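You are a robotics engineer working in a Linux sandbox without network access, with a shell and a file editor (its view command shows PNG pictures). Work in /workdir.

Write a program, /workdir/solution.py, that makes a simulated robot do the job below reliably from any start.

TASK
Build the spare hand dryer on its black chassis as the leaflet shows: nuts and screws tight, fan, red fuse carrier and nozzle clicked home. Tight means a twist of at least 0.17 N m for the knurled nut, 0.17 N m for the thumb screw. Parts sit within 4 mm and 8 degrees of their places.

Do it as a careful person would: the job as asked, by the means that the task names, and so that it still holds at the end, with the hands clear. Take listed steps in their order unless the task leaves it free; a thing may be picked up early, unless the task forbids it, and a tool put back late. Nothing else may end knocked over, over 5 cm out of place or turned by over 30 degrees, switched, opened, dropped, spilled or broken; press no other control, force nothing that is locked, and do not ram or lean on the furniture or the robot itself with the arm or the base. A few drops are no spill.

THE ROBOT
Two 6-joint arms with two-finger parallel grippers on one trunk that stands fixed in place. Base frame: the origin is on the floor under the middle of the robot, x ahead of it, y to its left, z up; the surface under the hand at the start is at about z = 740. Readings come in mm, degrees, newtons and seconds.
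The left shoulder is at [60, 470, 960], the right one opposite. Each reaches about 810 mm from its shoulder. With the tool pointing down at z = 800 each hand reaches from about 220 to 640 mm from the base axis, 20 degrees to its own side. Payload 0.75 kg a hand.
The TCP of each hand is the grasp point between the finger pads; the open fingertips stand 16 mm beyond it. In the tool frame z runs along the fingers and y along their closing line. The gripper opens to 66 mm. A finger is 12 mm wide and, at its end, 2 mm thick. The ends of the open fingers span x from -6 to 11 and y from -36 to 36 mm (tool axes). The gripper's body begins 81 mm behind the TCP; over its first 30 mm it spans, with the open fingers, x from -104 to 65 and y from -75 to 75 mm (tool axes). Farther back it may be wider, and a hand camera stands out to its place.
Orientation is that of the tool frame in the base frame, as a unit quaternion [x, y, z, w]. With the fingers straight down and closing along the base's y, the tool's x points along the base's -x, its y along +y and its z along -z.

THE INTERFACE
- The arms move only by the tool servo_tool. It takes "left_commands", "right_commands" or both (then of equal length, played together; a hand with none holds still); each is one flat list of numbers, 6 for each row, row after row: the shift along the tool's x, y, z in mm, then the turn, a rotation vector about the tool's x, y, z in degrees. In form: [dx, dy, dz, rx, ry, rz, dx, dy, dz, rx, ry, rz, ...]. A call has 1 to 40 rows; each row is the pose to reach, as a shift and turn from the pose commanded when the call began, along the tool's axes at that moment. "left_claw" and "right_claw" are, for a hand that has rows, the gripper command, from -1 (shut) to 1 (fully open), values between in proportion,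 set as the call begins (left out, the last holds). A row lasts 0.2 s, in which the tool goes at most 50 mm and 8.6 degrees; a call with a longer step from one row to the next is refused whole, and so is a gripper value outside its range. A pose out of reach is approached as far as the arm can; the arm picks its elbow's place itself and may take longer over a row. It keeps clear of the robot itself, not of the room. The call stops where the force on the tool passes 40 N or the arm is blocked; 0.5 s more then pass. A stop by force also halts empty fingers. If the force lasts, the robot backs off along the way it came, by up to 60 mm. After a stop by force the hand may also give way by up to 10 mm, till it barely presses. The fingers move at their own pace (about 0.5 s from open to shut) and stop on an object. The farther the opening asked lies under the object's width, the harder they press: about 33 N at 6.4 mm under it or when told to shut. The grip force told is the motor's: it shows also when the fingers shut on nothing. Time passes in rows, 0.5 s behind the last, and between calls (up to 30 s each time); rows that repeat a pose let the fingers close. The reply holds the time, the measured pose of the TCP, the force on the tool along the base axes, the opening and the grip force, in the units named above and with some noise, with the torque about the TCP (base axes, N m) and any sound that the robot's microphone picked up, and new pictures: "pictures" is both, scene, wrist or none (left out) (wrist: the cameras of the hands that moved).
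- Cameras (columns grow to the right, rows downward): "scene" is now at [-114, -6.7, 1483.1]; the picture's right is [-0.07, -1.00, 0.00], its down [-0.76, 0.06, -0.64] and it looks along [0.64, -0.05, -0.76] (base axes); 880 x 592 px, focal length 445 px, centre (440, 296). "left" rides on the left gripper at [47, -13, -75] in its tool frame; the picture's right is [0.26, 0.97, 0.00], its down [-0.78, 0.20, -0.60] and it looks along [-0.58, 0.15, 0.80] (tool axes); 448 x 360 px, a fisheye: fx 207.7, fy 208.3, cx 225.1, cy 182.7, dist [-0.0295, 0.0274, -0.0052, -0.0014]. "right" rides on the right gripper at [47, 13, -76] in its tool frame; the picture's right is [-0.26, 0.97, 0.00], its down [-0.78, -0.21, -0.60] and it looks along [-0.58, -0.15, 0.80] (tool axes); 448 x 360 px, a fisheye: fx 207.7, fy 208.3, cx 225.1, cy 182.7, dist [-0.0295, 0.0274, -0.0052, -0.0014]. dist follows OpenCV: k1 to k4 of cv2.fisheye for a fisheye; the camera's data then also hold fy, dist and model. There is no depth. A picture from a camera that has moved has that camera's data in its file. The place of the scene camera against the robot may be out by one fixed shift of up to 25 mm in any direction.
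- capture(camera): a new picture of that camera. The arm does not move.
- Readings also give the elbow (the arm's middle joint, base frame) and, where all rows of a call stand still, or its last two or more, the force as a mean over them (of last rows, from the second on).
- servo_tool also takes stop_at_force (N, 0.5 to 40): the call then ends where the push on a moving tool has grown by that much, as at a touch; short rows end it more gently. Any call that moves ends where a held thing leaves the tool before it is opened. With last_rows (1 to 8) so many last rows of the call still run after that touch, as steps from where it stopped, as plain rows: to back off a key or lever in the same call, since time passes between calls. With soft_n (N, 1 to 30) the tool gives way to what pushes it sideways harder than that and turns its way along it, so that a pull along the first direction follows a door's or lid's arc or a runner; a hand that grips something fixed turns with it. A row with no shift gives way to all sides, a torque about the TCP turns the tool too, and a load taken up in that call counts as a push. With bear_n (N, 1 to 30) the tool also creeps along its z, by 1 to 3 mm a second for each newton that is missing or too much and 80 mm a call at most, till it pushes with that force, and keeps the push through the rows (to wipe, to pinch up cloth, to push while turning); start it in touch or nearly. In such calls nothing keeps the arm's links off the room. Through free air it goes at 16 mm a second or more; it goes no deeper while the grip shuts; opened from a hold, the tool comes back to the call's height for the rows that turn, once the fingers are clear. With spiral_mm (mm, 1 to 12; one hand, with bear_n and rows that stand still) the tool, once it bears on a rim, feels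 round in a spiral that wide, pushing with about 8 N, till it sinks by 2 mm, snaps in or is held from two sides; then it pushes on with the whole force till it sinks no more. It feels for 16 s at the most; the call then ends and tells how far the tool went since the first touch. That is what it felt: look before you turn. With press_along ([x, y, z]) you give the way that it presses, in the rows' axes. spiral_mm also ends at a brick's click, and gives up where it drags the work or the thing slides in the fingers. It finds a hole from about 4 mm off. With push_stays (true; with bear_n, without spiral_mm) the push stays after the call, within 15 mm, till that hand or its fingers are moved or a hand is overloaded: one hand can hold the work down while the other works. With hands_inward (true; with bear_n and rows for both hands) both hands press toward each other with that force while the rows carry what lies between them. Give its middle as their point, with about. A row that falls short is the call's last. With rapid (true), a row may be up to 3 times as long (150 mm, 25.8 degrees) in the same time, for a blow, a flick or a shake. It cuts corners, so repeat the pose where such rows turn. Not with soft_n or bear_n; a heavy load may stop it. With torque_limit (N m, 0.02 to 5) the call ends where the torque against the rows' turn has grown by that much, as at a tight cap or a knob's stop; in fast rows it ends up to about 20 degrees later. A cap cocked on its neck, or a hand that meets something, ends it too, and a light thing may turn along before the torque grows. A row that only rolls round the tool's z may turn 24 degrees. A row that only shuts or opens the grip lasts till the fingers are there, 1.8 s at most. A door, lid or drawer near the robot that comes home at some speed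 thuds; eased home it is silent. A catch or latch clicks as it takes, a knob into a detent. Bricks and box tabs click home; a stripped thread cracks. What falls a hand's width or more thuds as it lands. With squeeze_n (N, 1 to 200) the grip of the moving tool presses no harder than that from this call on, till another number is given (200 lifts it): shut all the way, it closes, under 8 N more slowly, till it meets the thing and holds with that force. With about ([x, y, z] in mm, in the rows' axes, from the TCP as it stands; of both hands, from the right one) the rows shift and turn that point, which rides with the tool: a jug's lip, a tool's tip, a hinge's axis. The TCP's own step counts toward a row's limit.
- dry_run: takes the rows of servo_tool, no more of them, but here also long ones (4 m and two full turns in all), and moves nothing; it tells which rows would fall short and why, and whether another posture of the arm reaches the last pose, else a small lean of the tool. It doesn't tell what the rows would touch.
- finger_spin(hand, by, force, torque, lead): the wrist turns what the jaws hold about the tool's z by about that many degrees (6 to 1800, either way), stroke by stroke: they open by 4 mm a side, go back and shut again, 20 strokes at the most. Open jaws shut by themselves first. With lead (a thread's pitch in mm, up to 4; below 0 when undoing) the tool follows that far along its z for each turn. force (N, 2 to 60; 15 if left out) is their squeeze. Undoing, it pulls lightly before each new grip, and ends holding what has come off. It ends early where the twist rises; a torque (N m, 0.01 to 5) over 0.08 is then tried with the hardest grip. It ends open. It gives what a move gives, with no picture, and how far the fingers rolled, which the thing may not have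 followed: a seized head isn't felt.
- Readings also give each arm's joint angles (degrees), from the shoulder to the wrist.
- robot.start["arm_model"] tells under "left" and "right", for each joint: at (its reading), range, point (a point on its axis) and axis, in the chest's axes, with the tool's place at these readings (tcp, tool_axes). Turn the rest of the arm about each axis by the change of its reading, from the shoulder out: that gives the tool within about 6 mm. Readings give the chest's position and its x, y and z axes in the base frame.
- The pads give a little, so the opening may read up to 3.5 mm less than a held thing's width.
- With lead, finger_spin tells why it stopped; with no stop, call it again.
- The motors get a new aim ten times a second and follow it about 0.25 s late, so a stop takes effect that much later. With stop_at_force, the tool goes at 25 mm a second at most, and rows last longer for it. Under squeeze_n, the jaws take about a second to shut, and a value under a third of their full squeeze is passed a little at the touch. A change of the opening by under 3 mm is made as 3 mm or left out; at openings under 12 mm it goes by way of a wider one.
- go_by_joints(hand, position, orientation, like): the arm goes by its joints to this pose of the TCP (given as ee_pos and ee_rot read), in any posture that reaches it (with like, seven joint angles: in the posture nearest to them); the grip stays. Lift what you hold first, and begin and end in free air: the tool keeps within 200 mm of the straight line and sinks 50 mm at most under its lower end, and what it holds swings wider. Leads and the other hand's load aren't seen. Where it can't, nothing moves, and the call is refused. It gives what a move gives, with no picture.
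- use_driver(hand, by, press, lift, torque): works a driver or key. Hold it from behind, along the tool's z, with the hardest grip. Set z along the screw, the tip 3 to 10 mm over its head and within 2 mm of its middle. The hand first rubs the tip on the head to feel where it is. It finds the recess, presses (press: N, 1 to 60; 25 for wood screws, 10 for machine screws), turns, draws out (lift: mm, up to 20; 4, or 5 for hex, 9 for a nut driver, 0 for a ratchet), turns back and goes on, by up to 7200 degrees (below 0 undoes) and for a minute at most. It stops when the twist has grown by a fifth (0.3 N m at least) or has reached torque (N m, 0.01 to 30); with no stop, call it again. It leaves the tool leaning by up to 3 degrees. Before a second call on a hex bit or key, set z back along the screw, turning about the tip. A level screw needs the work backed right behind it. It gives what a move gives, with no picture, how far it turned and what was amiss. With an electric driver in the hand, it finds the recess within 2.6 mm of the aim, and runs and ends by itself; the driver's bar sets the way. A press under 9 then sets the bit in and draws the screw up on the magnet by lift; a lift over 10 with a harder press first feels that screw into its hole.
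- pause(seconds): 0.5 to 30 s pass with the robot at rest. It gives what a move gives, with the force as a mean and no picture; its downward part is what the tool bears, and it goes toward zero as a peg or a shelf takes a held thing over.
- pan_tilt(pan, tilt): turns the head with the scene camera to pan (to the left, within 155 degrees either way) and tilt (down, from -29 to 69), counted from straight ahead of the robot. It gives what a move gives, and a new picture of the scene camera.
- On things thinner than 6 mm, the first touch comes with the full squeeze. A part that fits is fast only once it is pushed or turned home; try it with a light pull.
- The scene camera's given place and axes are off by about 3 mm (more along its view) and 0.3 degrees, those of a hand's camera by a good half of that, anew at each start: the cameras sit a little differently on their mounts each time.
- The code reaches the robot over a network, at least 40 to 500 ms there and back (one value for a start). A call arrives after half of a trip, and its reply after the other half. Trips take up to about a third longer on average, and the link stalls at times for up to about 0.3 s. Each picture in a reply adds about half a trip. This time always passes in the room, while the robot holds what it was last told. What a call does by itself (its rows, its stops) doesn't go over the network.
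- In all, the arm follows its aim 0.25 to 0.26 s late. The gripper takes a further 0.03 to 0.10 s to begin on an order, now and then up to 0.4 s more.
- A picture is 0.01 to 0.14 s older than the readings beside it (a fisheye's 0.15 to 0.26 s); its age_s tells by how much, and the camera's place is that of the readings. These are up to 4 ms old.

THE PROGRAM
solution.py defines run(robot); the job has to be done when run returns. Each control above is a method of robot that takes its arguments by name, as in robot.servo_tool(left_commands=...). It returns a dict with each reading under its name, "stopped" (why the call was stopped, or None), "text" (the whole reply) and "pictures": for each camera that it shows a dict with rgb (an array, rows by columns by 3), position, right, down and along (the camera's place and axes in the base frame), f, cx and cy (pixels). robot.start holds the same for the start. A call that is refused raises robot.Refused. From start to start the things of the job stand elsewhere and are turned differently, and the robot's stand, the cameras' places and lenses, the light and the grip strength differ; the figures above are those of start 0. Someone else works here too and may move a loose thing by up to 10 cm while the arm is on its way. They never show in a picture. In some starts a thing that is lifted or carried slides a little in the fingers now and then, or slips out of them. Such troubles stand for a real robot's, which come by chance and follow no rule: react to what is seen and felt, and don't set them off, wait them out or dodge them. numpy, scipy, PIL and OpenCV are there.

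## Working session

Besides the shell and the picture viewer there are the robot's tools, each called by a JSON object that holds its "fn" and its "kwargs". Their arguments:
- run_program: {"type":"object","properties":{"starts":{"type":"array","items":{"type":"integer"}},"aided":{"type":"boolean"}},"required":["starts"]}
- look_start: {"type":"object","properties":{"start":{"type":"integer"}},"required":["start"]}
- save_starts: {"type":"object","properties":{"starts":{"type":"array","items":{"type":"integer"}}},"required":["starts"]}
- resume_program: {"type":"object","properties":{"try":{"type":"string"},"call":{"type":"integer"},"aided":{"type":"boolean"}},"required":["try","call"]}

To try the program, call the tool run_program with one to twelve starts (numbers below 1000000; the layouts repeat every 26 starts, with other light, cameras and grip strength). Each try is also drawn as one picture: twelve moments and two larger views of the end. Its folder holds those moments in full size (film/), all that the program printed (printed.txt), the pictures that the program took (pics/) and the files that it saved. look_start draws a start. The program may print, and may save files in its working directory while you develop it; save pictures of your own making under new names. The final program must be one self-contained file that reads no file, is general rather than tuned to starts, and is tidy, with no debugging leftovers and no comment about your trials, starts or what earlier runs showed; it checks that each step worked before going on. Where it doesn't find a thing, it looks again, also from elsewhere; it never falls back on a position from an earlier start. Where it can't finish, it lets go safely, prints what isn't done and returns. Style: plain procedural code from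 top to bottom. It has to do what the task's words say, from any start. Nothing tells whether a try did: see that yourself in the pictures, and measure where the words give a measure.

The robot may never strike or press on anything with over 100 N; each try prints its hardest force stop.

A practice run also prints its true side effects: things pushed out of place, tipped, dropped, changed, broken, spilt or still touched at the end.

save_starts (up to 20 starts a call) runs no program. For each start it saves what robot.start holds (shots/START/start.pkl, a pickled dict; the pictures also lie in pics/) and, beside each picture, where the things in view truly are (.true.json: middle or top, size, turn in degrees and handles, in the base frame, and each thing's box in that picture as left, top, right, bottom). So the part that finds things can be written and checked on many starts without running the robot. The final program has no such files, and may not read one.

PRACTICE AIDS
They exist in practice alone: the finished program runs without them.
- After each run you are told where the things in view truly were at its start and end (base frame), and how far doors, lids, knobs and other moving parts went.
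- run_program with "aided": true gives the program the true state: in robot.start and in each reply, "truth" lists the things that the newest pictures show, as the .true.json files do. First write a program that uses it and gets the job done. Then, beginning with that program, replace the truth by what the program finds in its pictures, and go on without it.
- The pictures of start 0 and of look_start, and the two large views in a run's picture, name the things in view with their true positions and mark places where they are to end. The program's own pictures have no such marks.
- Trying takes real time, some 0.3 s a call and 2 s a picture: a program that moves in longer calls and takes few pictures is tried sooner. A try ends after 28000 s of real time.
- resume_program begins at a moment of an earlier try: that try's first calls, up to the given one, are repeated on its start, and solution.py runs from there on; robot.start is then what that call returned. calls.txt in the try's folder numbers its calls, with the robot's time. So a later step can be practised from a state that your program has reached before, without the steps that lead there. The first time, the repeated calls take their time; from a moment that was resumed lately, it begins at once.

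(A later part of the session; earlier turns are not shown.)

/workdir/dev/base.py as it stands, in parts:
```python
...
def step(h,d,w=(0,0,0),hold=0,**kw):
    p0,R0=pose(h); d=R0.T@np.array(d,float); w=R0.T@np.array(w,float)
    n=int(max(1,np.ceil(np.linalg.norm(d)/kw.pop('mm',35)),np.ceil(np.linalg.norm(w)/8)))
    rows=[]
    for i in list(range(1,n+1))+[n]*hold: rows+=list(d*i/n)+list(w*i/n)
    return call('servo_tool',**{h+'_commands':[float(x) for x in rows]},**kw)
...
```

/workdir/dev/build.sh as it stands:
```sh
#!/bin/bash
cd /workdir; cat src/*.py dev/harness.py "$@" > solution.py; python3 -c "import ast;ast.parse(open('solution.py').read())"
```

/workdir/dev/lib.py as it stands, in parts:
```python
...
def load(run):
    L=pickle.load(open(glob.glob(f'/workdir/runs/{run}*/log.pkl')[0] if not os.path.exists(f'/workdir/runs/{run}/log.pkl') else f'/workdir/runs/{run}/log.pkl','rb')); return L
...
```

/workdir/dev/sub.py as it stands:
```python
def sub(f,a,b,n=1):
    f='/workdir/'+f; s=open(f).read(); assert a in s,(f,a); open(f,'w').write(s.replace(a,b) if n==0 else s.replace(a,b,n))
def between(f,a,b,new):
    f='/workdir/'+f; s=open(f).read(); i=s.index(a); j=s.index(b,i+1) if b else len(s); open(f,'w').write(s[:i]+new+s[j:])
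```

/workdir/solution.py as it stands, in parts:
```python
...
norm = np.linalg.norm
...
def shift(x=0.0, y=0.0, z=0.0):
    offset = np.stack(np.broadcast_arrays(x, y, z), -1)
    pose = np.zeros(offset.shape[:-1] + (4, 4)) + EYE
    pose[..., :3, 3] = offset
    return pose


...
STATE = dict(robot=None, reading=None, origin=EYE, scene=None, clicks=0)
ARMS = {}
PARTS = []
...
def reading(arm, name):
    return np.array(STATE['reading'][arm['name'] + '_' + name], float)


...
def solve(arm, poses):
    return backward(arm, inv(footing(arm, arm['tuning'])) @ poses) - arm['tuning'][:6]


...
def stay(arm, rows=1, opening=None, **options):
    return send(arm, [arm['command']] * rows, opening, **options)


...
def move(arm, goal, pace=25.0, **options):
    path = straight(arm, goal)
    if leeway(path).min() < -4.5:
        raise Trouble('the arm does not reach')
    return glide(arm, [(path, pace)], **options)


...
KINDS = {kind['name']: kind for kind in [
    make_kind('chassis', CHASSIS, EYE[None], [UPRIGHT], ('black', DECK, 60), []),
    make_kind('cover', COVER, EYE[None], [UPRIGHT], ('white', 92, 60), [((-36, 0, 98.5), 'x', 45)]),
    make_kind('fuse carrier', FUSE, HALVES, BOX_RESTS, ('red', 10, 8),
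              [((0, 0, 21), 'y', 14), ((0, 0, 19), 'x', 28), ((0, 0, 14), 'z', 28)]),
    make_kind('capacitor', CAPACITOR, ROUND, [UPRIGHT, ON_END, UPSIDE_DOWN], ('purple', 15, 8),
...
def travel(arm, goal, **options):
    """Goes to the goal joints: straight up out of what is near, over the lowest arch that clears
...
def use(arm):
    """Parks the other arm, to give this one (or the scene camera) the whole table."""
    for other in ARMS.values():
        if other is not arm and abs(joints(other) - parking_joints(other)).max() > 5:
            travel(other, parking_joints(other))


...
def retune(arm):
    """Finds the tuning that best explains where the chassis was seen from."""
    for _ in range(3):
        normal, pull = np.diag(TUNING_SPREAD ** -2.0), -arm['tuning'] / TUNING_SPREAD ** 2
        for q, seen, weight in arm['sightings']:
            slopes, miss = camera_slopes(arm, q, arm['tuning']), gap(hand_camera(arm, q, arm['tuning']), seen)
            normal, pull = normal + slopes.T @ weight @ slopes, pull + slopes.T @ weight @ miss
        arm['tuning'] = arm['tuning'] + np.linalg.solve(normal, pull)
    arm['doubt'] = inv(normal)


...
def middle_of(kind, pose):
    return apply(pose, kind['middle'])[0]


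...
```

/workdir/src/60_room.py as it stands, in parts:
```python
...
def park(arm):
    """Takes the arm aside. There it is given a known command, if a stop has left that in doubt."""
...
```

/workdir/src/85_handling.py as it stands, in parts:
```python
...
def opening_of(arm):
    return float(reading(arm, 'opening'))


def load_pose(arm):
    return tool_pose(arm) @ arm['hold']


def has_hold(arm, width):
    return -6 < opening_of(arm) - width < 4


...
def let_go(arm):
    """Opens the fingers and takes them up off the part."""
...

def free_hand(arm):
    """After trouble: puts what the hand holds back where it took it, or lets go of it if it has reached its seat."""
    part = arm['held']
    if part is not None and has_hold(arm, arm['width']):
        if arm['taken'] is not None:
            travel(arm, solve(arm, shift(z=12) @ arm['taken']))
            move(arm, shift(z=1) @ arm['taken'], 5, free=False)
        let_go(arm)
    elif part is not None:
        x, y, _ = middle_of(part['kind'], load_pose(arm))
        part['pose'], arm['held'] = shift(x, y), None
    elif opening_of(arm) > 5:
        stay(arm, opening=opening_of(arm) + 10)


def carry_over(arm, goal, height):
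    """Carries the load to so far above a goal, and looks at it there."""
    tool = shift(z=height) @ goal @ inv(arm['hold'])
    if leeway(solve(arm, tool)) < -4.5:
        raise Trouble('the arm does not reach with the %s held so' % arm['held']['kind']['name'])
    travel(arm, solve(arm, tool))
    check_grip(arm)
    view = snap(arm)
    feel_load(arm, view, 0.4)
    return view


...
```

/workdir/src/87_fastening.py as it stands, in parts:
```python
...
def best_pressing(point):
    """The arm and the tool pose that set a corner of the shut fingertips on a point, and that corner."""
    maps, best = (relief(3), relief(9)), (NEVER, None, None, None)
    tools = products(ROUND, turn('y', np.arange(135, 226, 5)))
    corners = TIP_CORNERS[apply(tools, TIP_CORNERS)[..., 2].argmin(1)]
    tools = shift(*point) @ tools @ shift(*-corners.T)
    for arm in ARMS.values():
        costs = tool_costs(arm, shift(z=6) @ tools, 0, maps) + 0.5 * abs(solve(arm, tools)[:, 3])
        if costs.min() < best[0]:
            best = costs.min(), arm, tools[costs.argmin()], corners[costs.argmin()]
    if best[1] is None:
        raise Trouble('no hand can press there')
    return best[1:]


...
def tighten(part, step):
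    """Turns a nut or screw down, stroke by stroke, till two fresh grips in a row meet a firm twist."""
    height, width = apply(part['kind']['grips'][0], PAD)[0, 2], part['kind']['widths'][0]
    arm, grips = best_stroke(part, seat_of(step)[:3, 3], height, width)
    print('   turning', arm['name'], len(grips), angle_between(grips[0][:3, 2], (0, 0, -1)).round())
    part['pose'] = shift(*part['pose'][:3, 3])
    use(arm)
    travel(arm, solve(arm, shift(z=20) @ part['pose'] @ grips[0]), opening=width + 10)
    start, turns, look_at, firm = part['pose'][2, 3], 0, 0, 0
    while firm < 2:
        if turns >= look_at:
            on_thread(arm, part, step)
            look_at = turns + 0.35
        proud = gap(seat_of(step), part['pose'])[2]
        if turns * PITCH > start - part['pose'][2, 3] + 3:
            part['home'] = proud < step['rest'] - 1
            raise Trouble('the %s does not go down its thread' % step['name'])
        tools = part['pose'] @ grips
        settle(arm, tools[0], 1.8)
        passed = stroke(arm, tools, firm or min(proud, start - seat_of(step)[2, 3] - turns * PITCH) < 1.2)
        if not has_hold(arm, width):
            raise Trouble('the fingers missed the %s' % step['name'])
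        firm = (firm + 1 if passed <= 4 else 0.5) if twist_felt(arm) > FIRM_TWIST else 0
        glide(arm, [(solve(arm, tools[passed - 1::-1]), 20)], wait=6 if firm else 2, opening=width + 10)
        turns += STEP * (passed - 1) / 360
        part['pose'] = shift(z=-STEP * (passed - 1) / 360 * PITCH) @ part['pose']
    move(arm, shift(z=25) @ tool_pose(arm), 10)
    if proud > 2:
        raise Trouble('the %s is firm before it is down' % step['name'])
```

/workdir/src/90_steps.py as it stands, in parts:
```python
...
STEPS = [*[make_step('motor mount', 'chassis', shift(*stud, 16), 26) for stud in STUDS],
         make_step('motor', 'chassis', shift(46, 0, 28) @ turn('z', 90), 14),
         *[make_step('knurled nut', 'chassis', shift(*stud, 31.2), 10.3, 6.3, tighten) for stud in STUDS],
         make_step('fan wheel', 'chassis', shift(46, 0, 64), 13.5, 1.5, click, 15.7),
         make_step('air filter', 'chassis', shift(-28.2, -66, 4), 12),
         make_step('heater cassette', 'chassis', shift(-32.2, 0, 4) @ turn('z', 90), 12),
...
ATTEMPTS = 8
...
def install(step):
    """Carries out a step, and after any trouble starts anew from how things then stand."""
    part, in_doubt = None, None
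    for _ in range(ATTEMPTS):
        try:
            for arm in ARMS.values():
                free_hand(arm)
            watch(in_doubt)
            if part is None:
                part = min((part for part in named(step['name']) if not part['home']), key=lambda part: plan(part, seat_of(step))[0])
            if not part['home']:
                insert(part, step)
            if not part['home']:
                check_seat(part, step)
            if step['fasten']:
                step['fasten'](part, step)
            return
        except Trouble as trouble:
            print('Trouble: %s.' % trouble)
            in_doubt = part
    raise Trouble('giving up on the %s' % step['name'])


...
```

```bash
cd /workdir; cat dev/lib.py dev/sub.py dev/j.py dev/t6.py; cat runs/034_start0/printed.txt | head -70
```

```text
import glob,pickle,json,time,sys,os
for _f in sorted(glob.glob('/workdir/src/*.py')): exec(compile(open(_f).read(),_f,'exec'))
np.set_printoptions(precision=2, suppress=True, linewidth=170)
def tile(ims,n):
    ims=list(ims)
    while len(ims)%n: ims.append(ims[0]*0)
    return np.vstack([np.hstack(ims[i:i+n]) for i in range(0,len(ims),n)])
def out(im,name='m'): cv2.imwrite(f'/workdir/pics/{name}.png',np.ascontiguousarray(np.clip(im,0,255).astype('u1')[...,::-1]))
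def draw(view,items,z=2,centre=None,size=None,gamma=1,mask=False):
    im=255*(view['rgb']/255)**gamma
    if mask: im=im*(0.6+0.4*view['clear'][...,None])+(1-view['clear'][...,None])*np.array([0,0,60])
    o=np.zeros(2)
    if centre is not None:
        o=np.round(project(view,np.array(centre,float))-np.array(size)/z/2); w,h=size
    else: h,w=int(im.shape[0]*z),int(im.shape[1]*z)
    M=np.array([[z,0,-o[0]*z+(z-1)/2],[0,z,-o[1]*z+(z-1)/2]],float)
    im=np.clip(cv2.warpAffine(im.astype('f4'),M,(w,h),flags=cv2.INTER_CUBIC),0,255).astype('u1').copy()
    for k,(form,pose) in enumerate(items):
        U=seen_edges(form,pose,view)[1]
        for u in (U-o)*z+(z-1)/2:
            if abs(u).max()<1e4: cv2.circle(im,(int(round(u[0])),int(round(u[1]))),0 if z<3 else 1,[(255,0,0),(0,255,0),(0,255,255),(255,0,255)][k%4],-1)
    return im
def ortho(view,z,x0,x1,y0,y1,res):
    P=grid(np.arange(x1,x0,-res),np.arange(y1,y0,-res),[z]).reshape(len(np.arange(x1,x0,-res)),-1,3)
    return sample(view['rgb'],project(view,P))
def readtool(r,h):
    T=shift(*r[h+'_ee_pos']); T[:3,:3]=Rotation.from_quat(r[h+'_ee_rot']).as_matrix(); return T
def bundle(make,par,groups,sig=2.0,rounds=(5,4,3,2,2,2),fixed=(),quiet=False):
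    """groups: dict(views,pose,spread,arg,blockers). make(par,arg)->form"""
    keys=[k for k in par if k not in fixed]; par=dict(par); p0=dict(par)
    for g in groups: g.setdefault('exp',g['pose'])
    for R in rounds:
        cache={}
        A=np.eye(len(keys))/sig**2; b=np.array([p0[k]-par[k] for k in keys])/sig**2; ms=[]
        for g in groups:
            a=g.get('arg')
            if a not in cache:
                f=make(par,a); ds=[]
                for k in keys:
                    f2=make({**par,k:par[k]+1e-4},a)
                    ds.append((f2['edges'][:,0]-f['edges'][:,0])/1e-4 if f2['edges'].shape==f['edges'].shape and abs(f2['edges'][:,0]-f['edges'][:,0]).max()<1e-3 else 0*f['edges'][:,0])
                from scipy.spatial import cKDTree
                cache[a]=f,np.array(ds),cKDTree(f['edges'][:,0])
            f,ds,tree=cache[a]; bl=g.get('blockers',())
            g['pose'],_,m,t=fit(f,g['pose'],g['views'],g['spread'],(R,R,max(2,R-1)),g['exp']); T=g['pose']; g['m']=m/max(t,1); ms.append(g['m'])
            rows=[]
            for v in g['views']:
                P,U,J,N,ln,sg=seen_edges(f,T,v); off,sure=edge_offsets(v,U,N,sg,R)
                i=tree.query(apply(inv(T),P))[1]; pull=np.einsum('ni,nij->nj',N,J)
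                w=sure*np.minimum(ln,6)/3*(sample(v['clear'],U)>.99)/(1+(off/max(.6,R/3))**2)**2
                rows.append(np.c_[np.einsum('knj,nj->nk',ds[:,i],pull@T[:3,:3]),pull,np.radians(np.cross(P-T[:3,3],pull)),off]*np.sqrt(w)[:,None])
            r=np.vstack(rows); H=r.T@r; n=len(keys); pr=np.diag(1/np.square(g['spread']))
            H[n:-1,n:-1]+=pr; H[n:-1,-1]+=pr@gap(T,g['exp'])
            Q=H[:n,n:-1]@inv(H[n:-1,n:-1]); A+=H[:n,:n]-Q@H[n:-1,:n]; b+=H[:n,-1]-Q@H[n:-1,-1]
        d=np.linalg.solve(A,b); par.update({k:par[k]+x for k,x in zip(keys,d)})
    if not quiet: print({k:round(float(par[k]),2) for k in keys},'match',np.round(np.percentile(ms,[10,50,90]),2))
    return par
def revive(v):
    h,w=v['rgb'].shape[:2]
    pic=dict(rgb=v['rgb'],f=v['focal'][0],fy=v['focal'][1],cx=v['centre'][0]+.5,cy=v['centre'][1]+.5)
    if v['lens'] is not None: pic.update(model='fisheye',dist=v['lens'][:-1][::-1])
    n=make_view(pic,v['pose']); n.update({k:x for k,x in v.items() if k not in('rgb','clear')}); n['clear']=np.unpackbits(v['clear'])[:h*w].reshape(h,w).astype('f4'); return n
def load(run):
    L=pickle.load(open(glob.glob(f'/workdir/runs/{run}*/log.pkl')[0] if not os.path.exists(f'/workdir/runs/{run}/log.pkl') else f'/workdir/runs/{run}/log.pkl','rb')); return L
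def raw(v): return dict(v,rgb=v['rgb'].astype('f4'))
def restore_ck(name):
    c = pickle.load(open('/workdir/ck/%s.pkl' % name, 'rb'))
    PARTS[:] = [dict(p, kind=KINDS[p['kind']]) for p in c['parts']]
    ARMS.update({n: dict(a, held=None if a['held'] is None else PARTS[a['held']]) for n, a in c['arms'].items()})
    STATE.update(c['state'])
    if not named('chassis'): PARTS.insert(0, dict(kind=KINDS['chassis'], pose=EYE, home=True))
def named(n): return [p for p in PARTS if p['kind']['name'] == n]
def sub(f,a,b,n=1):
    f='/workdir/'+f; s=open(f).read(); assert a in s,(f,a); open(f,'w').write(s.replace(a,b) if n==0 else s.replace(a,b,n))
def between(f,a,b,new):
    f='/workdir/'+f; s=open(f).read(); i=s.index(a); j=s.index(b,i+1) if b else len(s); open(f,'w').write(s[:i]+new+s[j:])
exec(open('/workdir/dev/lib.py').read())
L=load(sys.argv[1]); base=int(sys.argv[2]); h=sys.argv[3]; a,b=int(sys.argv[4]),int(sys.argv[5])
ARMS.update(L['arms']); STATE['origin']=L['origin']; arm=ARMS[h]; last=None
for k,(c,kw,r,t) in enumerate(L['log']):
    n=base+k+1
    if 'left_ee_pos' not in r: continue
    STATE['reading']=r; q=joints(arm); T=tool_pose(arm,q)
    if a<=n<=b:
        rows=np.reshape(kw.get(h+'_commands',np.zeros(6)),(-1,6))
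        print(n,c[:5],len(rows),'pad',apply(T,PAD)[0],'dq',q-(last if last is not None else q),'F',np.array(r[h+'_wrist_force']),'T',np.array(r[h+'_ft_torque']),r[h+'_opening'],{k:v for k,v in kw.items() if 'commands' not in k}, r['stopped'] or '')
    last=q
import pickle,sys,glob,numpy as np
for run in sys.argv[1:]:
    L=pickle.load(open(glob.glob(f'/workdir/runs/{run}*/log.pkl')[0],'rb'))['log']
    rows=[];last=None
    for c,kw,r,t in L:
        ck=r.get('clock')
        if ck is not None and last is not None: rows.append((1,ck-last,'pictures' in kw or c in('capture','pan_tilt'),t))
        if ck is not None: last=ck
    rows=np.array(rows,float); print(run,len(rows),'sim',rows[:,1].sum().round(),'real',rows[:,3].sum().round(),'pics',rows[:,2].sum(),'per call, sim s, pic:',np.linalg.lstsq(rows[:,:3],rows[:,3],rcond=None)[0].round(2))
nozzle
  plan 10 right True 9.0
   seen [-0.01 -0.17 -0.    0.01 -0.03  0.4 ] 0.67
   at [-0.54  0.05 -0.84 -0.22 -0.    0.28]
   hold [-0.38  0.1  -0.09  0.25 -2.28  0.63] 0.55 51.2 [-0.4  0.1 -0.1  0.3 -2.6  0.7] 0.56
   hold [-0.04 -0.01  0.04  0.04  0.11 -0.23] 0.31 51.2 [-1.4  0.1  5.  -0.1 -0.3 -0.1] 0.31
   sight cover [ 0.35 -0.26 -0.14 -0.04  0.    0.02] 1.82
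   land [ 0.67  0.64 -2.52  0.54 -0.49  0.08] 2.1
   lowered [ 0.81  0.97  4.76  0.6  -0.36  0.14] [-10.7  -9.8   5.2]
{'name': 'nozzle', 'centre': [485.0, -71.0, 863.0], 'size': [54.0, 54.0, 26.0], 'yaw': 90.0, 'tilt': 2, 'foot_top_z': [849.0, 877.0]}
@ in 527 clock 1335.2 cpu 4
   sight cover [ 1.71  0.75 -0.6  -0.12 -0.17  0.04] 1.46
   sight cover [-0.1  -0.33  1.08 -0.25 -0.3  -0.18] 1.4
   seat [-0.53  0.9   5.84  1.25 -1.81  0.92] 0.61 4.5 2.4
   sight cover [-0.6   1.02  0.35 -0.14  0.02  0.98] 1.12
   seat [ 0.09  0.28  5.74  0.51 -1.85 -0.34] 0.6 4.3 1.9
   sight cover [ 0.96 -0.92  0.62 -0.3  -0.36 -1.  ] 1.09
   seat [-0.72  0.47  5.73  0.53 -2.07  0.64] 0.52 4.4 2.2
the nozzle does not sit in its place
   press 5 [ 0.22  2.   -1.39] [-2.1 -2.1  7. ]
   press 10 [ 0.57  2.08 -1.99] [ 4.7  5.1 15.3]
#544 heard: snap
   press 15 [-0.19  1.52 -5.43] [ 5.5  5.4 15.8]
   press 20 [ 0.38  1.72 -6.61] [-4.4 -5.2 15.5]
True
{'name': 'nozzle', 'centre': [485.0, -71.0, 857.0], 'size': [54.0, 54.0, 26.0], 'yaw': 90.0, 'tilt': 0, 'foot_top_z': [844.0, 870.0]}
@ done 549 clock 1382.2 cpu 5
thumb screw
  plan 1 right True 1.0
   seen [-0.01  0.15  0.01 -0.01  0.01 -0.09] 1.11
   at [-0.14 -0.34  1.49  0.15  0.36 -0.23]
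   hold [ 0.06  0.    0.11 -0.05 -0.39  0.02] 1.43 22.4 [-0.6  0.   0.6 -0.1  7.2  0. ] 1.61
   hold [-0.07 -0.01  0.03 -0.01  0.23 -0.  ] 1.62 22.4 [-0.5 -0.1  0.9  0.   1.6  0. ] 1.7
   sight cover [-0.76  0.7   0.27  0.03 -0.03  0.27] 1.0
   land [ 0.64  0.85 -0.62  0.4  -0.39 -0.02] 10.5
   land [ 1.06 -2.52 -1.76  0.18 -0.1  -0.16] 11.8
   land [ 0.01  1.69  2.14  0.52 -0.51  0.2 ] 14.4
   land [ 0.1  -1.54 -1.92  0.02  0.07 -0.09] 12.4
   hold [1.4  0.01 0.15 0.01 0.13 0.  ] 1.62 22.4 [ 1.5 -0.1 -0.1 -0.   6.   0. ] 1.76
   sight cover [-2.64 -0.6   0.03  0.03 -0.04  0.1 ] 0.81
   land [-0.23 -1.38 -1.83 -0.27  0.31 -0.14] 10.9
   land [ 0.94  0.57 -0.96  0.19 -0.23 -0.06] 13.1
   land [-0.34  1.84 -0.94  0.21 -0.09  0.26] 9.7
   land [ 0.27 -0.57 -2.13  0.12 -0.13 -0.02] 10.4
   lowered [ 0.11 -0.45  1.19  0.14 -0.01 -0.07] [-7.8 -8.8  5. ]
{'name': 'thumb screw', 'centre': [433.0, -141.0, 851.0], 'size': [24.0, 24.0, 23.0], 'yaw': 145.0, 'tilt': 0, 'foot_top_z': [840.0, 863.0]}
@ in 578 clock 1450.3 cpu 7
   sight cover [-0.5   0.61  0.01  0.02 -0.06 -0.36] 1.41
   sight cover [ 0.03  0.1   0.03 -0.14 -0.25  0.16] 0.51
   seat [ 0.15 -1.26  7.62 -1.45 -1.06 -0.09] 1.14 2.8 1.8
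@ done 582 clock 1458.8 cpu 7
thumb screw
  plan 104 right True 40.0
   seen [ 0.02  0.15  0.01 -0.   -0.05 -0.06] 1.35
   at [ 0.95 -0.32  0.2   0.23 -0.2  -0.22]
   hold [-0.35 -0.05 -0.21  0.02 -1.59 -0.08] 1.53 22.4 [ 0.1  0.  -1.   0.1 -1.3 -0.1] 1.53
   hold [ 0.13 -0.01 -0.    0.01  0.34 -0.02] 1.41 22.4 [ 0.5  0.1 -0.6  0.2  0.7 -0.1] 1.39
   sight cover [ 3.19 -2.4   0.5  -0.36  0.02  0.62] -0.2
   sight cover [ 4.04 -2.43  0.09 -0.24  0.1   0.99] -0.22
Traceback (most recent call last):
  File "solution.py", line 1746, in run
    insert(part,step); snap(min(ARMS.values(),key=lambda a:tool_pose(a)[2,3])); print(truth_of(step['name'],seat_of(step)[:3,3])); checkpoint('in')
    ~~~~~~^^^^^^^^^^^
  File "solution.py", line 1667, in insert
    goal = (base['pose'] if step['name'] == 'cover' else sight(arm, view, base)) @ step['seat'] @ alike
                                                         ~~~~~^^^^^^^^^^^^^^^^^
  File "solution.py", line 1356, in sight
    raise Trouble('the %s does not show' % base['kind']['name'])
<run_path>.Trouble: the cover does not show
```

```bash
cd /workdir; python3 - <<'E'
import json,glob
d=json.load(open(glob.glob('shots/1/pics/*scene.true.json')[0]))
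d=d if isinstance(d,list) else d.get('things',d)
for t in d: print({k:v for k,v in t.items() if k not in('box',)})
E
cat dev/x6.py | head -40
```

```text
{'name': 'motor', 'centre': [550.0, 162.0, 774.0], 'size': [140.0, 44.0, 50.0], 'yaw': -87.0, 'tilt': 0, 'foot_top_z': [749.0, 799.0]}
{'name': 'dryer cover', 'centre': [489.0, -404.0, 802.0], 'size': [179.0, 209.0, 107.0], 'yaw': 101.0, 'tilt': 0, 'foot_top_z': [749.0, 856.0]}
{'name': 'heater cassette', 'centre': [298.0, -14.0, 777.0], 'size': [70.0, 20.0, 56.0], 'yaw': 28.0, 'tilt': 0, 'foot_top_z': [749.0, 805.0]}
{'name': 'sensor board', 'centre': [448.0, 95.0, 776.0], 'size': [60.0, 14.0, 55.0], 'yaw': -84.0, 'tilt': 0, 'foot_top_z': [749.0, 804.0]}
{'name': 'air filter', 'centre': [371.0, 176.0, 777.0], 'size': [16.0, 58.0, 56.0], 'yaw': -85.0, 'tilt': 0, 'foot_top_z': [749.0, 805.0]}
{'name': 'capacitor', 'centre': [286.0, 99.0, 775.0], 'size': [24.0, 24.0, 52.0], 'yaw': 154.0, 'tilt': 0, 'foot_top_z': [749.0, 801.0]}
{'name': 'motor mount', 'centre': [460.0, -260.0, 755.0], 'size': [20.0, 20.0, 12.0], 'yaw': 132.0, 'tilt': 0, 'foot_top_z': [749.0, 761.0]}
{'name': 'motor mount', 'centre': [473.0, -4.0, 755.0], 'size': [20.0, 20.0, 12.0], 'yaw': -159.0, 'tilt': 0, 'foot_top_z': [749.0, 761.0]}
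{'name': 'fan wheel', 'centre': [365.0, 122.0, 758.0], 'size': [56.0, 56.0, 19.0], 'yaw': -180.0, 'tilt': 0, 'foot_top_z': [749.0, 768.0]}
{'name': 'fuse carrier', 'centre': [547.0, 265.0, 756.0], 'size': [28.0, 14.0, 28.0], 'yaw': 124.0, 'tilt': 90, 'foot_top_z': [749.0, 763.0]}
{'name': 'nozzle', 'centre': [312.0, -450.0, 762.0], 'size': [54.0, 54.0, 26.0], 'yaw': -149.0, 'tilt': 0, 'foot_top_z': [749.0, 775.0]}
{'name': 'knurled nut', 'centre': [466.0, 277.0, 753.0], 'size': [23.0, 23.0, 14.0], 'yaw': -42.0, 'tilt': 39, 'foot_top_z': [737.0, 768.0]}
{'name': 'thumb screw', 'centre': [300.0, -241.0, 761.0], 'size': [24.0, 24.0, 23.0], 'yaw': 1.0, 'tilt': 90, 'foot_top_z': [747.0, 775.0]}
{'name': 'knurled nut', 'centre': [295.0, -96.0, 756.0], 'size': [23.0, 23.0, 14.0], 'yaw': 97.0, 'tilt': 0, 'foot_top_z': [749.0, 763.0]}
{'name': 'thumb screw', 'centre': [313.0, -369.0, 761.0], 'size': [24.0, 24.0, 23.0], 'yaw': -3.0, 'tilt': 90, 'foot_top_z': [747.0, 775.0]}
{'name': 'grey work board', 'centre': [435.0, -120.0, 751.0], 'size': [780.0, 340.0, 23.0], 'yaw': -90.0, 'tilt': 0, 'foot_top_z': [740.0, 763.0]}
def run(robot):
    try:
        restore(robot,'020_start0_154'); arm=ARMS['right']; arm['play']=np.array([0.3, 0.82, 0.2, 0.1, 0.1, 0.2])
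        stay(arm,2,opening=0,squeeze_n=200)
        goal=shift(46.1,-58.57,DECK)
        out=unit((goal[:3,3]+STATE['origin'][:3,3]-arm['shoulder'])*(1,1,0)); R=np.array([out,np.cross((0,0,1),out),(0,0,1)])
        err=lambda: (apply(tool_pose(arm)@arm['hold'],(0,0,0))[0]-goal[:3,3])
        P=tool_pose(arm)@arm['hold']; G=nudge(P,np.r_[goal[:3,3]-P[:3,3],0,0,0])@inv(arm['hold'])
        aim=-0.8*out
        for rep in range(40):
            here=tool_pose(arm); z=err()[2]
            up=solve(arm,np.array([shift(z=max(0,27-z))@here,shift(*aim)@shift(z=30)@G]))
            down=solve(arm,shift(*aim)@shift(z=np.linspace(30,19,4))@G)
            glide(arm,[(up,6),(down,4)],free=False); stay(arm); e1=err()
            print(rep,(R@aim)[:2],R@e1,reading(arm,'wrist_force')[2],opening_of(arm),'IN' if e1[2]<23.3 else '')
            if e1[2]>23.3: aim=aim+0.4*(out*1.0-e1)*(1,1,0)
    except Exception: traceback.print_exc(file=sys.stdout)
    finish()
```

```bash
cd /workdir; cat > dev/harness.py <<'E'

# ---- development harness
import pickle, time, traceback, sys, os, resource
np.set_printoptions(precision=2, suppress=True, linewidth=170)
T0 = time.time(); LIMIT = [3.2 * 3600]; COUNT = [0]; TRUTH = [None]
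class Abort(BaseException): pass
def put(name, thing):
    with open(name + '.stream', 'ab') as f: pickle.dump(thing, f)
def stream(path):
    with open(path, 'rb') as f:
        while True:
            try: yield pickle.load(f)
            except EOFError: return
_print = print
def print(*a, **k): _print('%4d' % COUNT[0], *a, **k)
def snapshot():
    ps = [dict(p, kind=p['kind']['name'], flaws={i: f for i, f in enumerate(p['flaws'] - p['kind']['flaws']) if f}) for p in PARTS]
    arms = {n: dict(a, held=None if a['held'] is None else [p is a['held'] for p in PARTS].index(True), sightings=[]) for n, a in ARMS.items()}
    return dict(parts=ps, arms=arms, state={k: v for k, v in STATE.items() if k not in ('robot', 'reading', 'scene')}, n=COUNT[0])
_call = call
def call(control, **kw):
    t = time.time()
    put('snaps', snapshot())
    if t - T0 > LIMIT[0]: raise Abort()
    r = _call(control, **kw); COUNT[0] += 1
    put('log', (control, kw, {k: v for k, v in r.items() if k not in ('pictures', 'text')}, time.time() - t, COUNT[0]))
    if r.get('truth'): TRUTH[0] = r['truth']
    if r.get('stopped'): print('STOPPED', r['stopped'])
    if r.get('heard'): print('HEARD', r['heard'])
    return r
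def keep(view, **extra):
    put('views', dict({k: v for k, v in view.items() if k not in ('tone', 'grain', 'hues', 'rgb', 'clear')}, rgb=view['rgb'].astype('u1'),
        clear=np.packbits(view['clear'] > .5), call=COUNT[0], truth=TRUTH[0], parts=[(p['kind']['name'], p['pose']) for p in PARTS], **extra))
def checkpoint(name):
    print('@', name, 'clock %.0f' % STATE['reading']['clock'], 'real %.0f' % (time.time() - T0), 'cpu %.0f' % time.process_time(),
          'rss', resource.getrusage(resource.RUSAGE_SELF).ru_maxrss // 1024)
def restore(robot, name, n):
    path = '/workdir/runs/%s/snaps' % name
    c = pickle.load(open(path + '.pkl', 'rb'))[n] if os.path.exists(path + '.pkl') else [s for s in stream(path + '.stream') if s['n'] == n][-1]
    PARTS[:] = [dict(p, kind=KINDS[p['kind']], flaws=KINDS[p['kind']]['flaws'].copy()) for p in c['parts']]
    ARMS.update({k: dict(dict(exact=True, taken=None), **dict(a, held=None if a['held'] is None else PARTS[a['held']])) for k, a in c['arms'].items()})
    STATE.update(c['state'], robot=robot, reading=robot.start); COUNT[0] = n
def compare():
    ts = TRUTH[0] or []; board = [t for t in ts if 'board' in t['name'] and 'sensor' not in t['name']]
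    if not board: return
    o = np.array([board[0]['centre'][0] + 35, board[0]['centre'][1], 749.0]) - PARTS[0]['pose'][:3, 3]; bad = []
    for p in PARTS[1:]:
        c = [t for t in ts if t['name'].endswith(p['kind']['name'])]
        if c and p['pose'] is not None:
            m = middle_of(p['kind'], p['pose']); t = min(c, key=lambda t: norm(t['centre'] - o - m)); d = t['centre'] - o - m
            if norm(d) > 3.5: bad.append('%s%s %s tilt %s' % (p['kind']['name'], '*' * p['home'], d.round(), t['tilt']))
    if bad: print('TRUTH', '; '.join(bad))
_snap, _scene_view, _watch, _take_stock, _install, _run = snap, scene_view, watch, take_stock, install, run
def snap(arm):
    v = _snap(arm); f = sys._getframe(1)
    keep(v, tag=(f.f_back if f.f_code.co_name == 'look' else f).f_code.co_name, held=arm['held'] and arm['held']['kind']['name'], hold=arm.get('hold')); return v
def scene_view():
    v = _scene_view(); keep(v, tag='scene'); STATE['truth'] = TRUTH[0]
    if STATE['scene'] is None and len(PARTS) > 1 and PARTS[1]['pose'] is not None: STATE['scene'] = v['tone']
    return v
def watch(*a):
    _watch(*a); TRUTH[0] = STATE.pop('truth', None); compare()
def take_stock():
    checkpoint('calibrated'); _take_stock(); checkpoint('stock')
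def install(step):
    try: _install(step)
    except Exception as e:
        print('FAILED', e)
        if not isinstance(e, Trouble): traceback.print_exc(file=sys.stdout)
        try:
            for arm in ARMS.values(): free_hand(arm)
        except Exception: traceback.print_exc(file=sys.stdout)
        if step['name'] in ('cover', 'motor'): raise Abort()
    checkpoint(step['name'])
def guarded(f, *a):
    try: f(*a)
    except Abort: print('ABORTED')
    except Exception: traceback.print_exc(file=sys.stdout)
    put('snaps', snapshot()); checkpoint('end')
def run(robot): guarded(_run, robot)
E
python3 - <<'E'
exec(open('/workdir/dev/sub.py').read())
sub('src/87_fastening.py',"passed <= 4","passed <= 6")
sub('src/90_steps.py',"""    for _ in range(ATTEMPTS):
        try:
            for arm in ARMS.values():
                free_hand(arm)
            watch(in_doubt)""","""    for attempt in range(ATTEMPTS):
        try:
            if attempt:
                free_hands()
            watch(in_doubt)""")
sub('src/90_steps.py',"""    for arm in ARMS.values():
        try:
            free_hand(arm)
            park(arm)
        except Trouble as trouble:
            print('Trouble: %s.' % trouble)
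""","""    for _ in range(3):
        try:
            free_hands()
            use(None)
            return
        except Trouble as trouble:
            print('Trouble: %s.' % trouble)
""")
between('src/85_handling.py','def free_hand(arm)','def carry_over','''def free_hands():
    """After trouble: puts what a hand holds back where it took it, or lets go of it if it has reached its seat."""
    for arm in ARMS.values():
        part = arm['held']
        if part is not None and has_hold(arm, arm['width']):
            if arm['taken'] is not None:
                travel(arm, solve(arm, shift(z=12) @ arm['taken']))
                move(arm, shift(z=1) @ arm['taken'], 5, free=False)
            let_go(arm)
        elif part is not None:
            x, y, _ = middle_of(part['kind'], load_pose(arm))
            part['pose'], arm['held'] = shift(x, y), None
        elif opening_of(arm) > 5 and reading(arm, 'grip_force') > 2:
            stay(arm, opening=opening_of(arm) + 10)


''')
sub('dev/harness.py',"for arm in ARMS.values(): free_hand(arm)","free_hands()")
between('dev/lib.py','def load(run)','def raw','''def stream(path):
    with open(path, 'rb') as f:
        while True:
            try: yield pickle.load(f)
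            except EOFError: return
def rundir(run): return '/workdir/runs/'+run if os.path.exists('/workdir/runs/'+run) else glob.glob(f'/workdir/runs/{run}*')[0]
def load(run):
    d=rundir(run)
    if os.path.exists(d+'/log.pkl'): return pickle.load(open(d+'/log.pkl','rb'))
    s=list(stream(d+'/snaps.stream'))
    return dict(log=list(stream(d+'/log.stream')),views=stream(d+'/views.stream'),snaps={x['n']:x for x in s},arms=s[-1]['arms'],origin=s[-1]['state']['origin'])
def recall(L,n):
    c=L['snaps'][n]
    PARTS[:] = [dict(p, kind=KINDS[p['kind']], flaws=KINDS[p['kind']]['flaws'].copy()) for p in c['parts']]
    ARMS.update({k: dict(a, held=None if a['held'] is None else PARTS[a['held']]) for k, a in c['arms'].items()})
    STATE.update(c['state']); STATE['reading']=[e[2] for e in L['log'] if e[4]<=n and 'left_ee_pos' in e[2]][-1]
''')
E
cat > dev/y1.py <<'E'
def test(robot):
    restore(robot,'033_start0',500); print(os.getcwd()); LIMIT[0]=1500
    global ATTEMPTS; ATTEMPTS=3
    print([(p['kind']['name'],p['home']) for p in PARTS])
    install(STEPS[12])
def run(robot): guarded(test,robot)
E
dev/build.sh dev/y1.py; python3 - <<'E'
import ast,builtins,sys
src=open('/workdir/solution.py').read(); t=ast.parse(src)
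names=set(dir(builtins))
for n in ast.walk(t):
    if isinstance(n,(ast.FunctionDef,ast.ClassDef)): names.add(n.name)
    if isinstance(n,ast.Name) and isinstance(n.ctx,ast.Store): names.add(n.id)
    if isinstance(n,ast.arg): names.add(n.arg)
    if isinstance(n,ast.alias): names.add(n.asname or n.name)
    if isinstance(n,ast.ExceptHandler) and n.name: names.add(n.name)
print({n.id for n in ast.walk(t) if isinstance(n,ast.Name) and n.id not in names})
import pickle
s=pickle.load(open('/workdir/runs/033_start0/snaps.pkl','rb'))[500]
print([(p['kind'],p['home']) for p in s['parts']], list(s['state']))
E
ls runs/033_start0; tail -2 runs/033_start0/calls.txt; head -3 runs/034_start0/solution.py >/dev/null; grep -n "restore(robot" runs/034_start0/solution.py | tail -1
```

```text
set()
[('chassis', True), ('cover', True), ('fuse carrier', True), ('capacitor', True), ('air filter', True), ('sensor board', True), ('fan wheel', True), ('screw holder', False), ('heater cassette', True), ('motor', True), ('knurled nut', False), ('knurled nut', False), ('nozzle', False), ('thumb screw', False), ('thumb screw', False), ('motor mount', True), ('motor mount', True)] ['origin', 'scene', 'clicks', 'chassis', 'surveyed']
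calls.txt
film
film.png
log.pkl
pics
printed.txt
snaps.pkl
solution.py
499 1277.1 s servo_tool
500 1278.4 s servo_tool
1743:        restore(robot,'033_start0',500); LANDINGS[3:]=[]
```

```bash
cd /workdir; sed -i "s/print(os.getcwd());/print(os.getcwd()); STATE.update(scene=None,clicked=False);/" dev/y1.py; dev/build.sh dev/y1.py
```

```text
(no output)
```

{"fn": "resume_program", "kwargs": {"try": "033_start0", "call": 500, "aided": true}}

```text
start 0: the program ran to its end; ended at 1669 s after 140 calls; force stops 0; side effects: dryer cover is still touched; dryer screw is still touched; picture: runs/037_start0/film.png
truly, at the start (base frame, mm): motor middle [508.0, 186.0, 774.0], turned -6.0 degrees; dryer cover middle [547.0, -397.0, 802.0], turned -13.0 degrees; heater cassette middle [395.0, 118.0, 777.0], turned -90.0 degrees; sensor board middle [463.0, 356.0, 746.0], turned 15.0 degrees; air filter middle [317.0, 250.0, 777.0], turned -29.0 degrees; capacitor middle [500.0, 246.0, 775.0], turned -152.0 degrees; motor mount middle [328.0, -167.0, 755.0], turned -133.0 degrees; motor mount middle [337.0, 8.0, 755.0], turned 116.0 degrees; fan wheel middle [575.0, 94.0, 758.0], turned 167.0 degrees; fuse carrier middle [646.0, 109.0, 756.0], turned 141.0 degrees; nozzle middle [360.0, -375.0, 762.0], turned -90.0 degrees; knurled nut middle [627.0, 201.0, 756.0], turned -52.0 degrees; thumb screw middle [348.0, -59.0, 760.0], turned -27.0 degrees; knurled nut middle [497.0, 47.0, 756.0], turned -100.0 degrees; thumb screw middle [360.0, -283.0, 764.0], turned 90.0 degrees; grey work board middle [485.0, -70.0, 751.0], turned -90.0 degrees
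truly, at the end (base frame, mm): motor middle [568.0, -66.0, 802.0], turned -89.0 degrees; dryer cover middle [522.0, -67.0, 807.0], turned -90.0 degrees; nozzle middle [360.0, -375.0, 762.0], turned -90.0 degrees; knurled nut middle [627.0, 201.0, 756.0], turned -52.0 degrees; thumb screw middle [607.0, 4.0, 846.0], turned -106.0 degrees; knurled nut middle [497.0, 47.0, 756.0], turned -100.0 degrees; thumb screw middle [360.0, -283.0, 764.0], turned 90.0 degrees; dryer chassis middle [521.0, -66.0, 795.0], turned -89.0 degrees; grey work board middle [485.0, -70.0, 751.0], turned -90.0 degrees; hand dryer leaflet middle [815.0, -84.0, 873.0], turned -86.0 degrees
.03 2.5 22.4
 545    sight cover [ 0.13  0.84  0.24  0.04 -0.    0.07] 0.84 388
 545    proud [-0.8   0.78  4.32] [ 0.45 -0.22 -0.64] 0.53
 546    stroke 11 -0.17 3.2 22.4
 548    stroke 11 -0.03 3.1 22.4
 550    stroke 11 -0.1 2.7 22.4
 552    sight cover [ 0.08  0.39  0.08  0.03 -0.02  0.04] 0.86 368
 552    proud [-0.57  0.67  3.58] [ 0.17  0.02 -0.28] 0.47
 553    stroke 11 0.07 3.4 22.4
 555    stroke 11 -0.09 3.4 22.4
 557    stroke 11 -0.11 2.9 22.4
 559    sight cover [-0.24  0.94  0.24  0.01  0.05  0.1 ] 0.83 353
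 559    proud [-0.49  0.68  3.02] [ 0.17 -0.07 -0.26] 0.4
 561    stroke 11 -0.21 3.9 22.4
 563    stroke 11 0.06 4.8 22.4
 565    stroke 11 -0.06 3.8 22.4
 567    sight cover [ 0.43 -0.09  0.05 -0.01 -0.01  0.05] 0.81 363
 567    proud [-0.4   0.64  2.47] [-0.02 -0.07 -0.18] 0.35
 568    stroke 11 -0.05 3.5 22.4
 570    stroke 11 -0.17 3.0 22.4
 572    stroke 11 -0.17 3.1 22.4
 574    sight cover [ 0.43  0.59  0.29 -0.04  0.07  0.23] 0.82 348
 574    proud [-0.41  0.61  1.97] [-0.15 -0.05 -0.23] 0.45
 575    stroke 11 -0.2 3.6 22.4
 579    stroke 11 -0.06 4.3 22.4
 581    stroke 11 -0.07 3.8 22.4
 583    sight cover [ 0.    0.37  0.13 -0.01  0.05 -0.42] 0.84 343
 583    proud [-0.49  0.58  1.43] [-0.36  0.22  0.01] 0.44
 584    stroke 11 0.02 3.8 22.4
 586    stroke 11 -0.0 3.6 22.4
 589    stroke 11 -0.07 3.6 22.4
 591    sight cover [ 0.02  0.74  0.25 -0.03  0.06  0.48] 0.89 328
 591    proud [-0.67  0.69  1.02] [ 0.57 -0.25 -0.06] 0.31
 593    stroke 11 0.14 4.7 22.4
 596    stroke 11 -0.14 4.5 22.4
 599    stroke 11 -0.09 4.3 22.4
 601    sight cover [ 0.29  0.34  0.18 -0.03  0.05  0.08] 0.86 329
 601    proud [-0.38  0.56  0.57] [ 0.31 -0.41 -0.02] 0.43
 603    stroke 11 -0.12 4.6 22.4
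 606    stroke 11 0.14 4.5 22.4
 609    stroke 11 -0.08 3.9 22.4
 611    sight cover [-0.41  0.09 -0.03 -0.01  0.04 -0.21] 0.91 334
 611    proud [-0.23  0.35  0.15] [-0.08 -0.1   0.2 ] 0.46
 613    stroke 11 -0.1 4.3 22.4
 616    stroke 11 -0.01 3.9 22.4
 619    stroke 11 0.0 3.6 22.4
 621    sight cover [ 0.4   0.84  0.34  0.02  0.04 -0.47] 0.84 341
 621    proud [-0.26  0.31 -0.17] [ 0.36 -0.37 -0.1 ] 0.4
 623    stroke 11 -0.2 2.6 22.4
 626    stroke 11 -0.09 3.3 22.4
 630    stroke 11 -0.02 2.4 22.4
 632    sight cover [ 1.68 -0.01  0.32 -0.03 -0.03  0.31] 0.84 327
 632    proud [-0.08  0.13 -0.64] [-0.03  0.02 -0.18] 0.46
 635    stroke 11 -0.14 3.1 22.4
 638    stroke 11 0.12 2.9 22.4
 640 ABORTED
 640 @ end clock 1669 real 1505 cpu 11 rss 854
```

```bash
cd /workdir; head -42 runs/037_start0/printed.txt; ls runs/037_start0
```

```text
 500 /workdir/runs/037_start0
 500 [('chassis', True), ('cover', True), ('fuse carrier', True), ('capacitor', True), ('air filter', True), ('sensor board', True), ('fan wheel', True), ('screw holder', False), ('heater cassette', True), ('motor', True), ('knurled nut', False), ('knurled nut', False), ('nozzle', False), ('thumb screw', False), ('thumb screw', False), ('motor mount', True), ('motor mount', True)]
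 502   plan 92 right True 40.0
 504    seen [ 0.2  -0.04  0.02 -0.   -0.06  0.09] 1.23
 508    at [-0.67 -0.26 -0.69 -0.01  0.12  0.18]
 511    hold [-0.21 -0.01 -0.15  0.01 -1.49 -0.03] 1.48 22.4 [ 0.3  0.  -1.   0.1 -1.3 -0.1] 1.49
 514    hold [ 0.13 -0.    0.   -0.01  0.14  0.02] 1.48 22.4 [ 0.6  0.  -0.9 -0.1  0.6  0.1] 1.45
 514    sight cover [ 0.77 -0.37  0.3  -0.12  0.02  0.16] 0.81 401
 516    land [ 1.33  0.11 -2.82  0.09 -0.42 -0.06] 5.7
 518    thread -0.8 3.7 -7.5
 519    land [-1.26  1.83 -3.94  0.41 -0.21  0.15] 3.4
 521    thread -0.2 1.4 -7.3
 524    turning right 11 45.0
 527    sight cover [ 0.41  0.98  0.25 -0.05  0.07  0.98] 0.7 322
 527    proud [-1.4   1.39  6.37] [ 0.63 -0.83 -1.18] 0.69
 530    stroke 11 0.01 2.1 22.4
 533    stroke 11 -0.03 1.6 22.4
 535    stroke 11 0.07 1.5 22.4
 537    sight cover [ 0.84  0.64  0.31  0.   -0.02  0.7 ] 0.82 385
 537    proud [-1.1   0.96  5.36] [ 0.6  -0.36 -1.26] 0.44
 539    stroke 11 -0.05 3.2 22.4
 541    stroke 11 0.0 3.1 22.4
 543    stroke 11 0.03 2.5 22.4
 545    sight cover [ 0.13  0.84  0.24  0.04 -0.    0.07] 0.84 388
 545    proud [-0.8   0.78  4.32] [ 0.45 -0.22 -0.64] 0.53
 546    stroke 11 -0.17 3.2 22.4
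 548    stroke 11 -0.03 3.1 22.4
 550    stroke 11 -0.1 2.7 22.4
 552    sight cover [ 0.08  0.39  0.08  0.03 -0.02  0.04] 0.86 368
 552    proud [-0.57  0.67  3.58] [ 0.17  0.02 -0.28] 0.47
 553    stroke 11 0.07 3.4 22.4
 555    stroke 11 -0.09 3.4 22.4
 557    stroke 11 -0.11 2.9 22.4
 559    sight cover [-0.24  0.94  0.24  0.01  0.05  0.1 ] 0.83 353
 559    proud [-0.49  0.68  3.02] [ 0.17 -0.07 -0.26] 0.4
 561    stroke 11 -0.21 3.9 22.4
 563    stroke 11 0.06 4.8 22.4
 565    stroke 11 -0.06 3.8 22.4
 567    sight cover [ 0.43 -0.09  0.05 -0.01 -0.01  0.05] 0.81 363
 567    proud [-0.4   0.64  2.47] [-0.02 -0.07 -0.18] 0.35
 568    stroke 11 -0.05 3.5 22.4
 570    stroke 11 -0.17 3.0 22.4
calls.txt
film
film.png
log.stream
pics
printed.txt
snaps.stream
solution.py
views.stream
```

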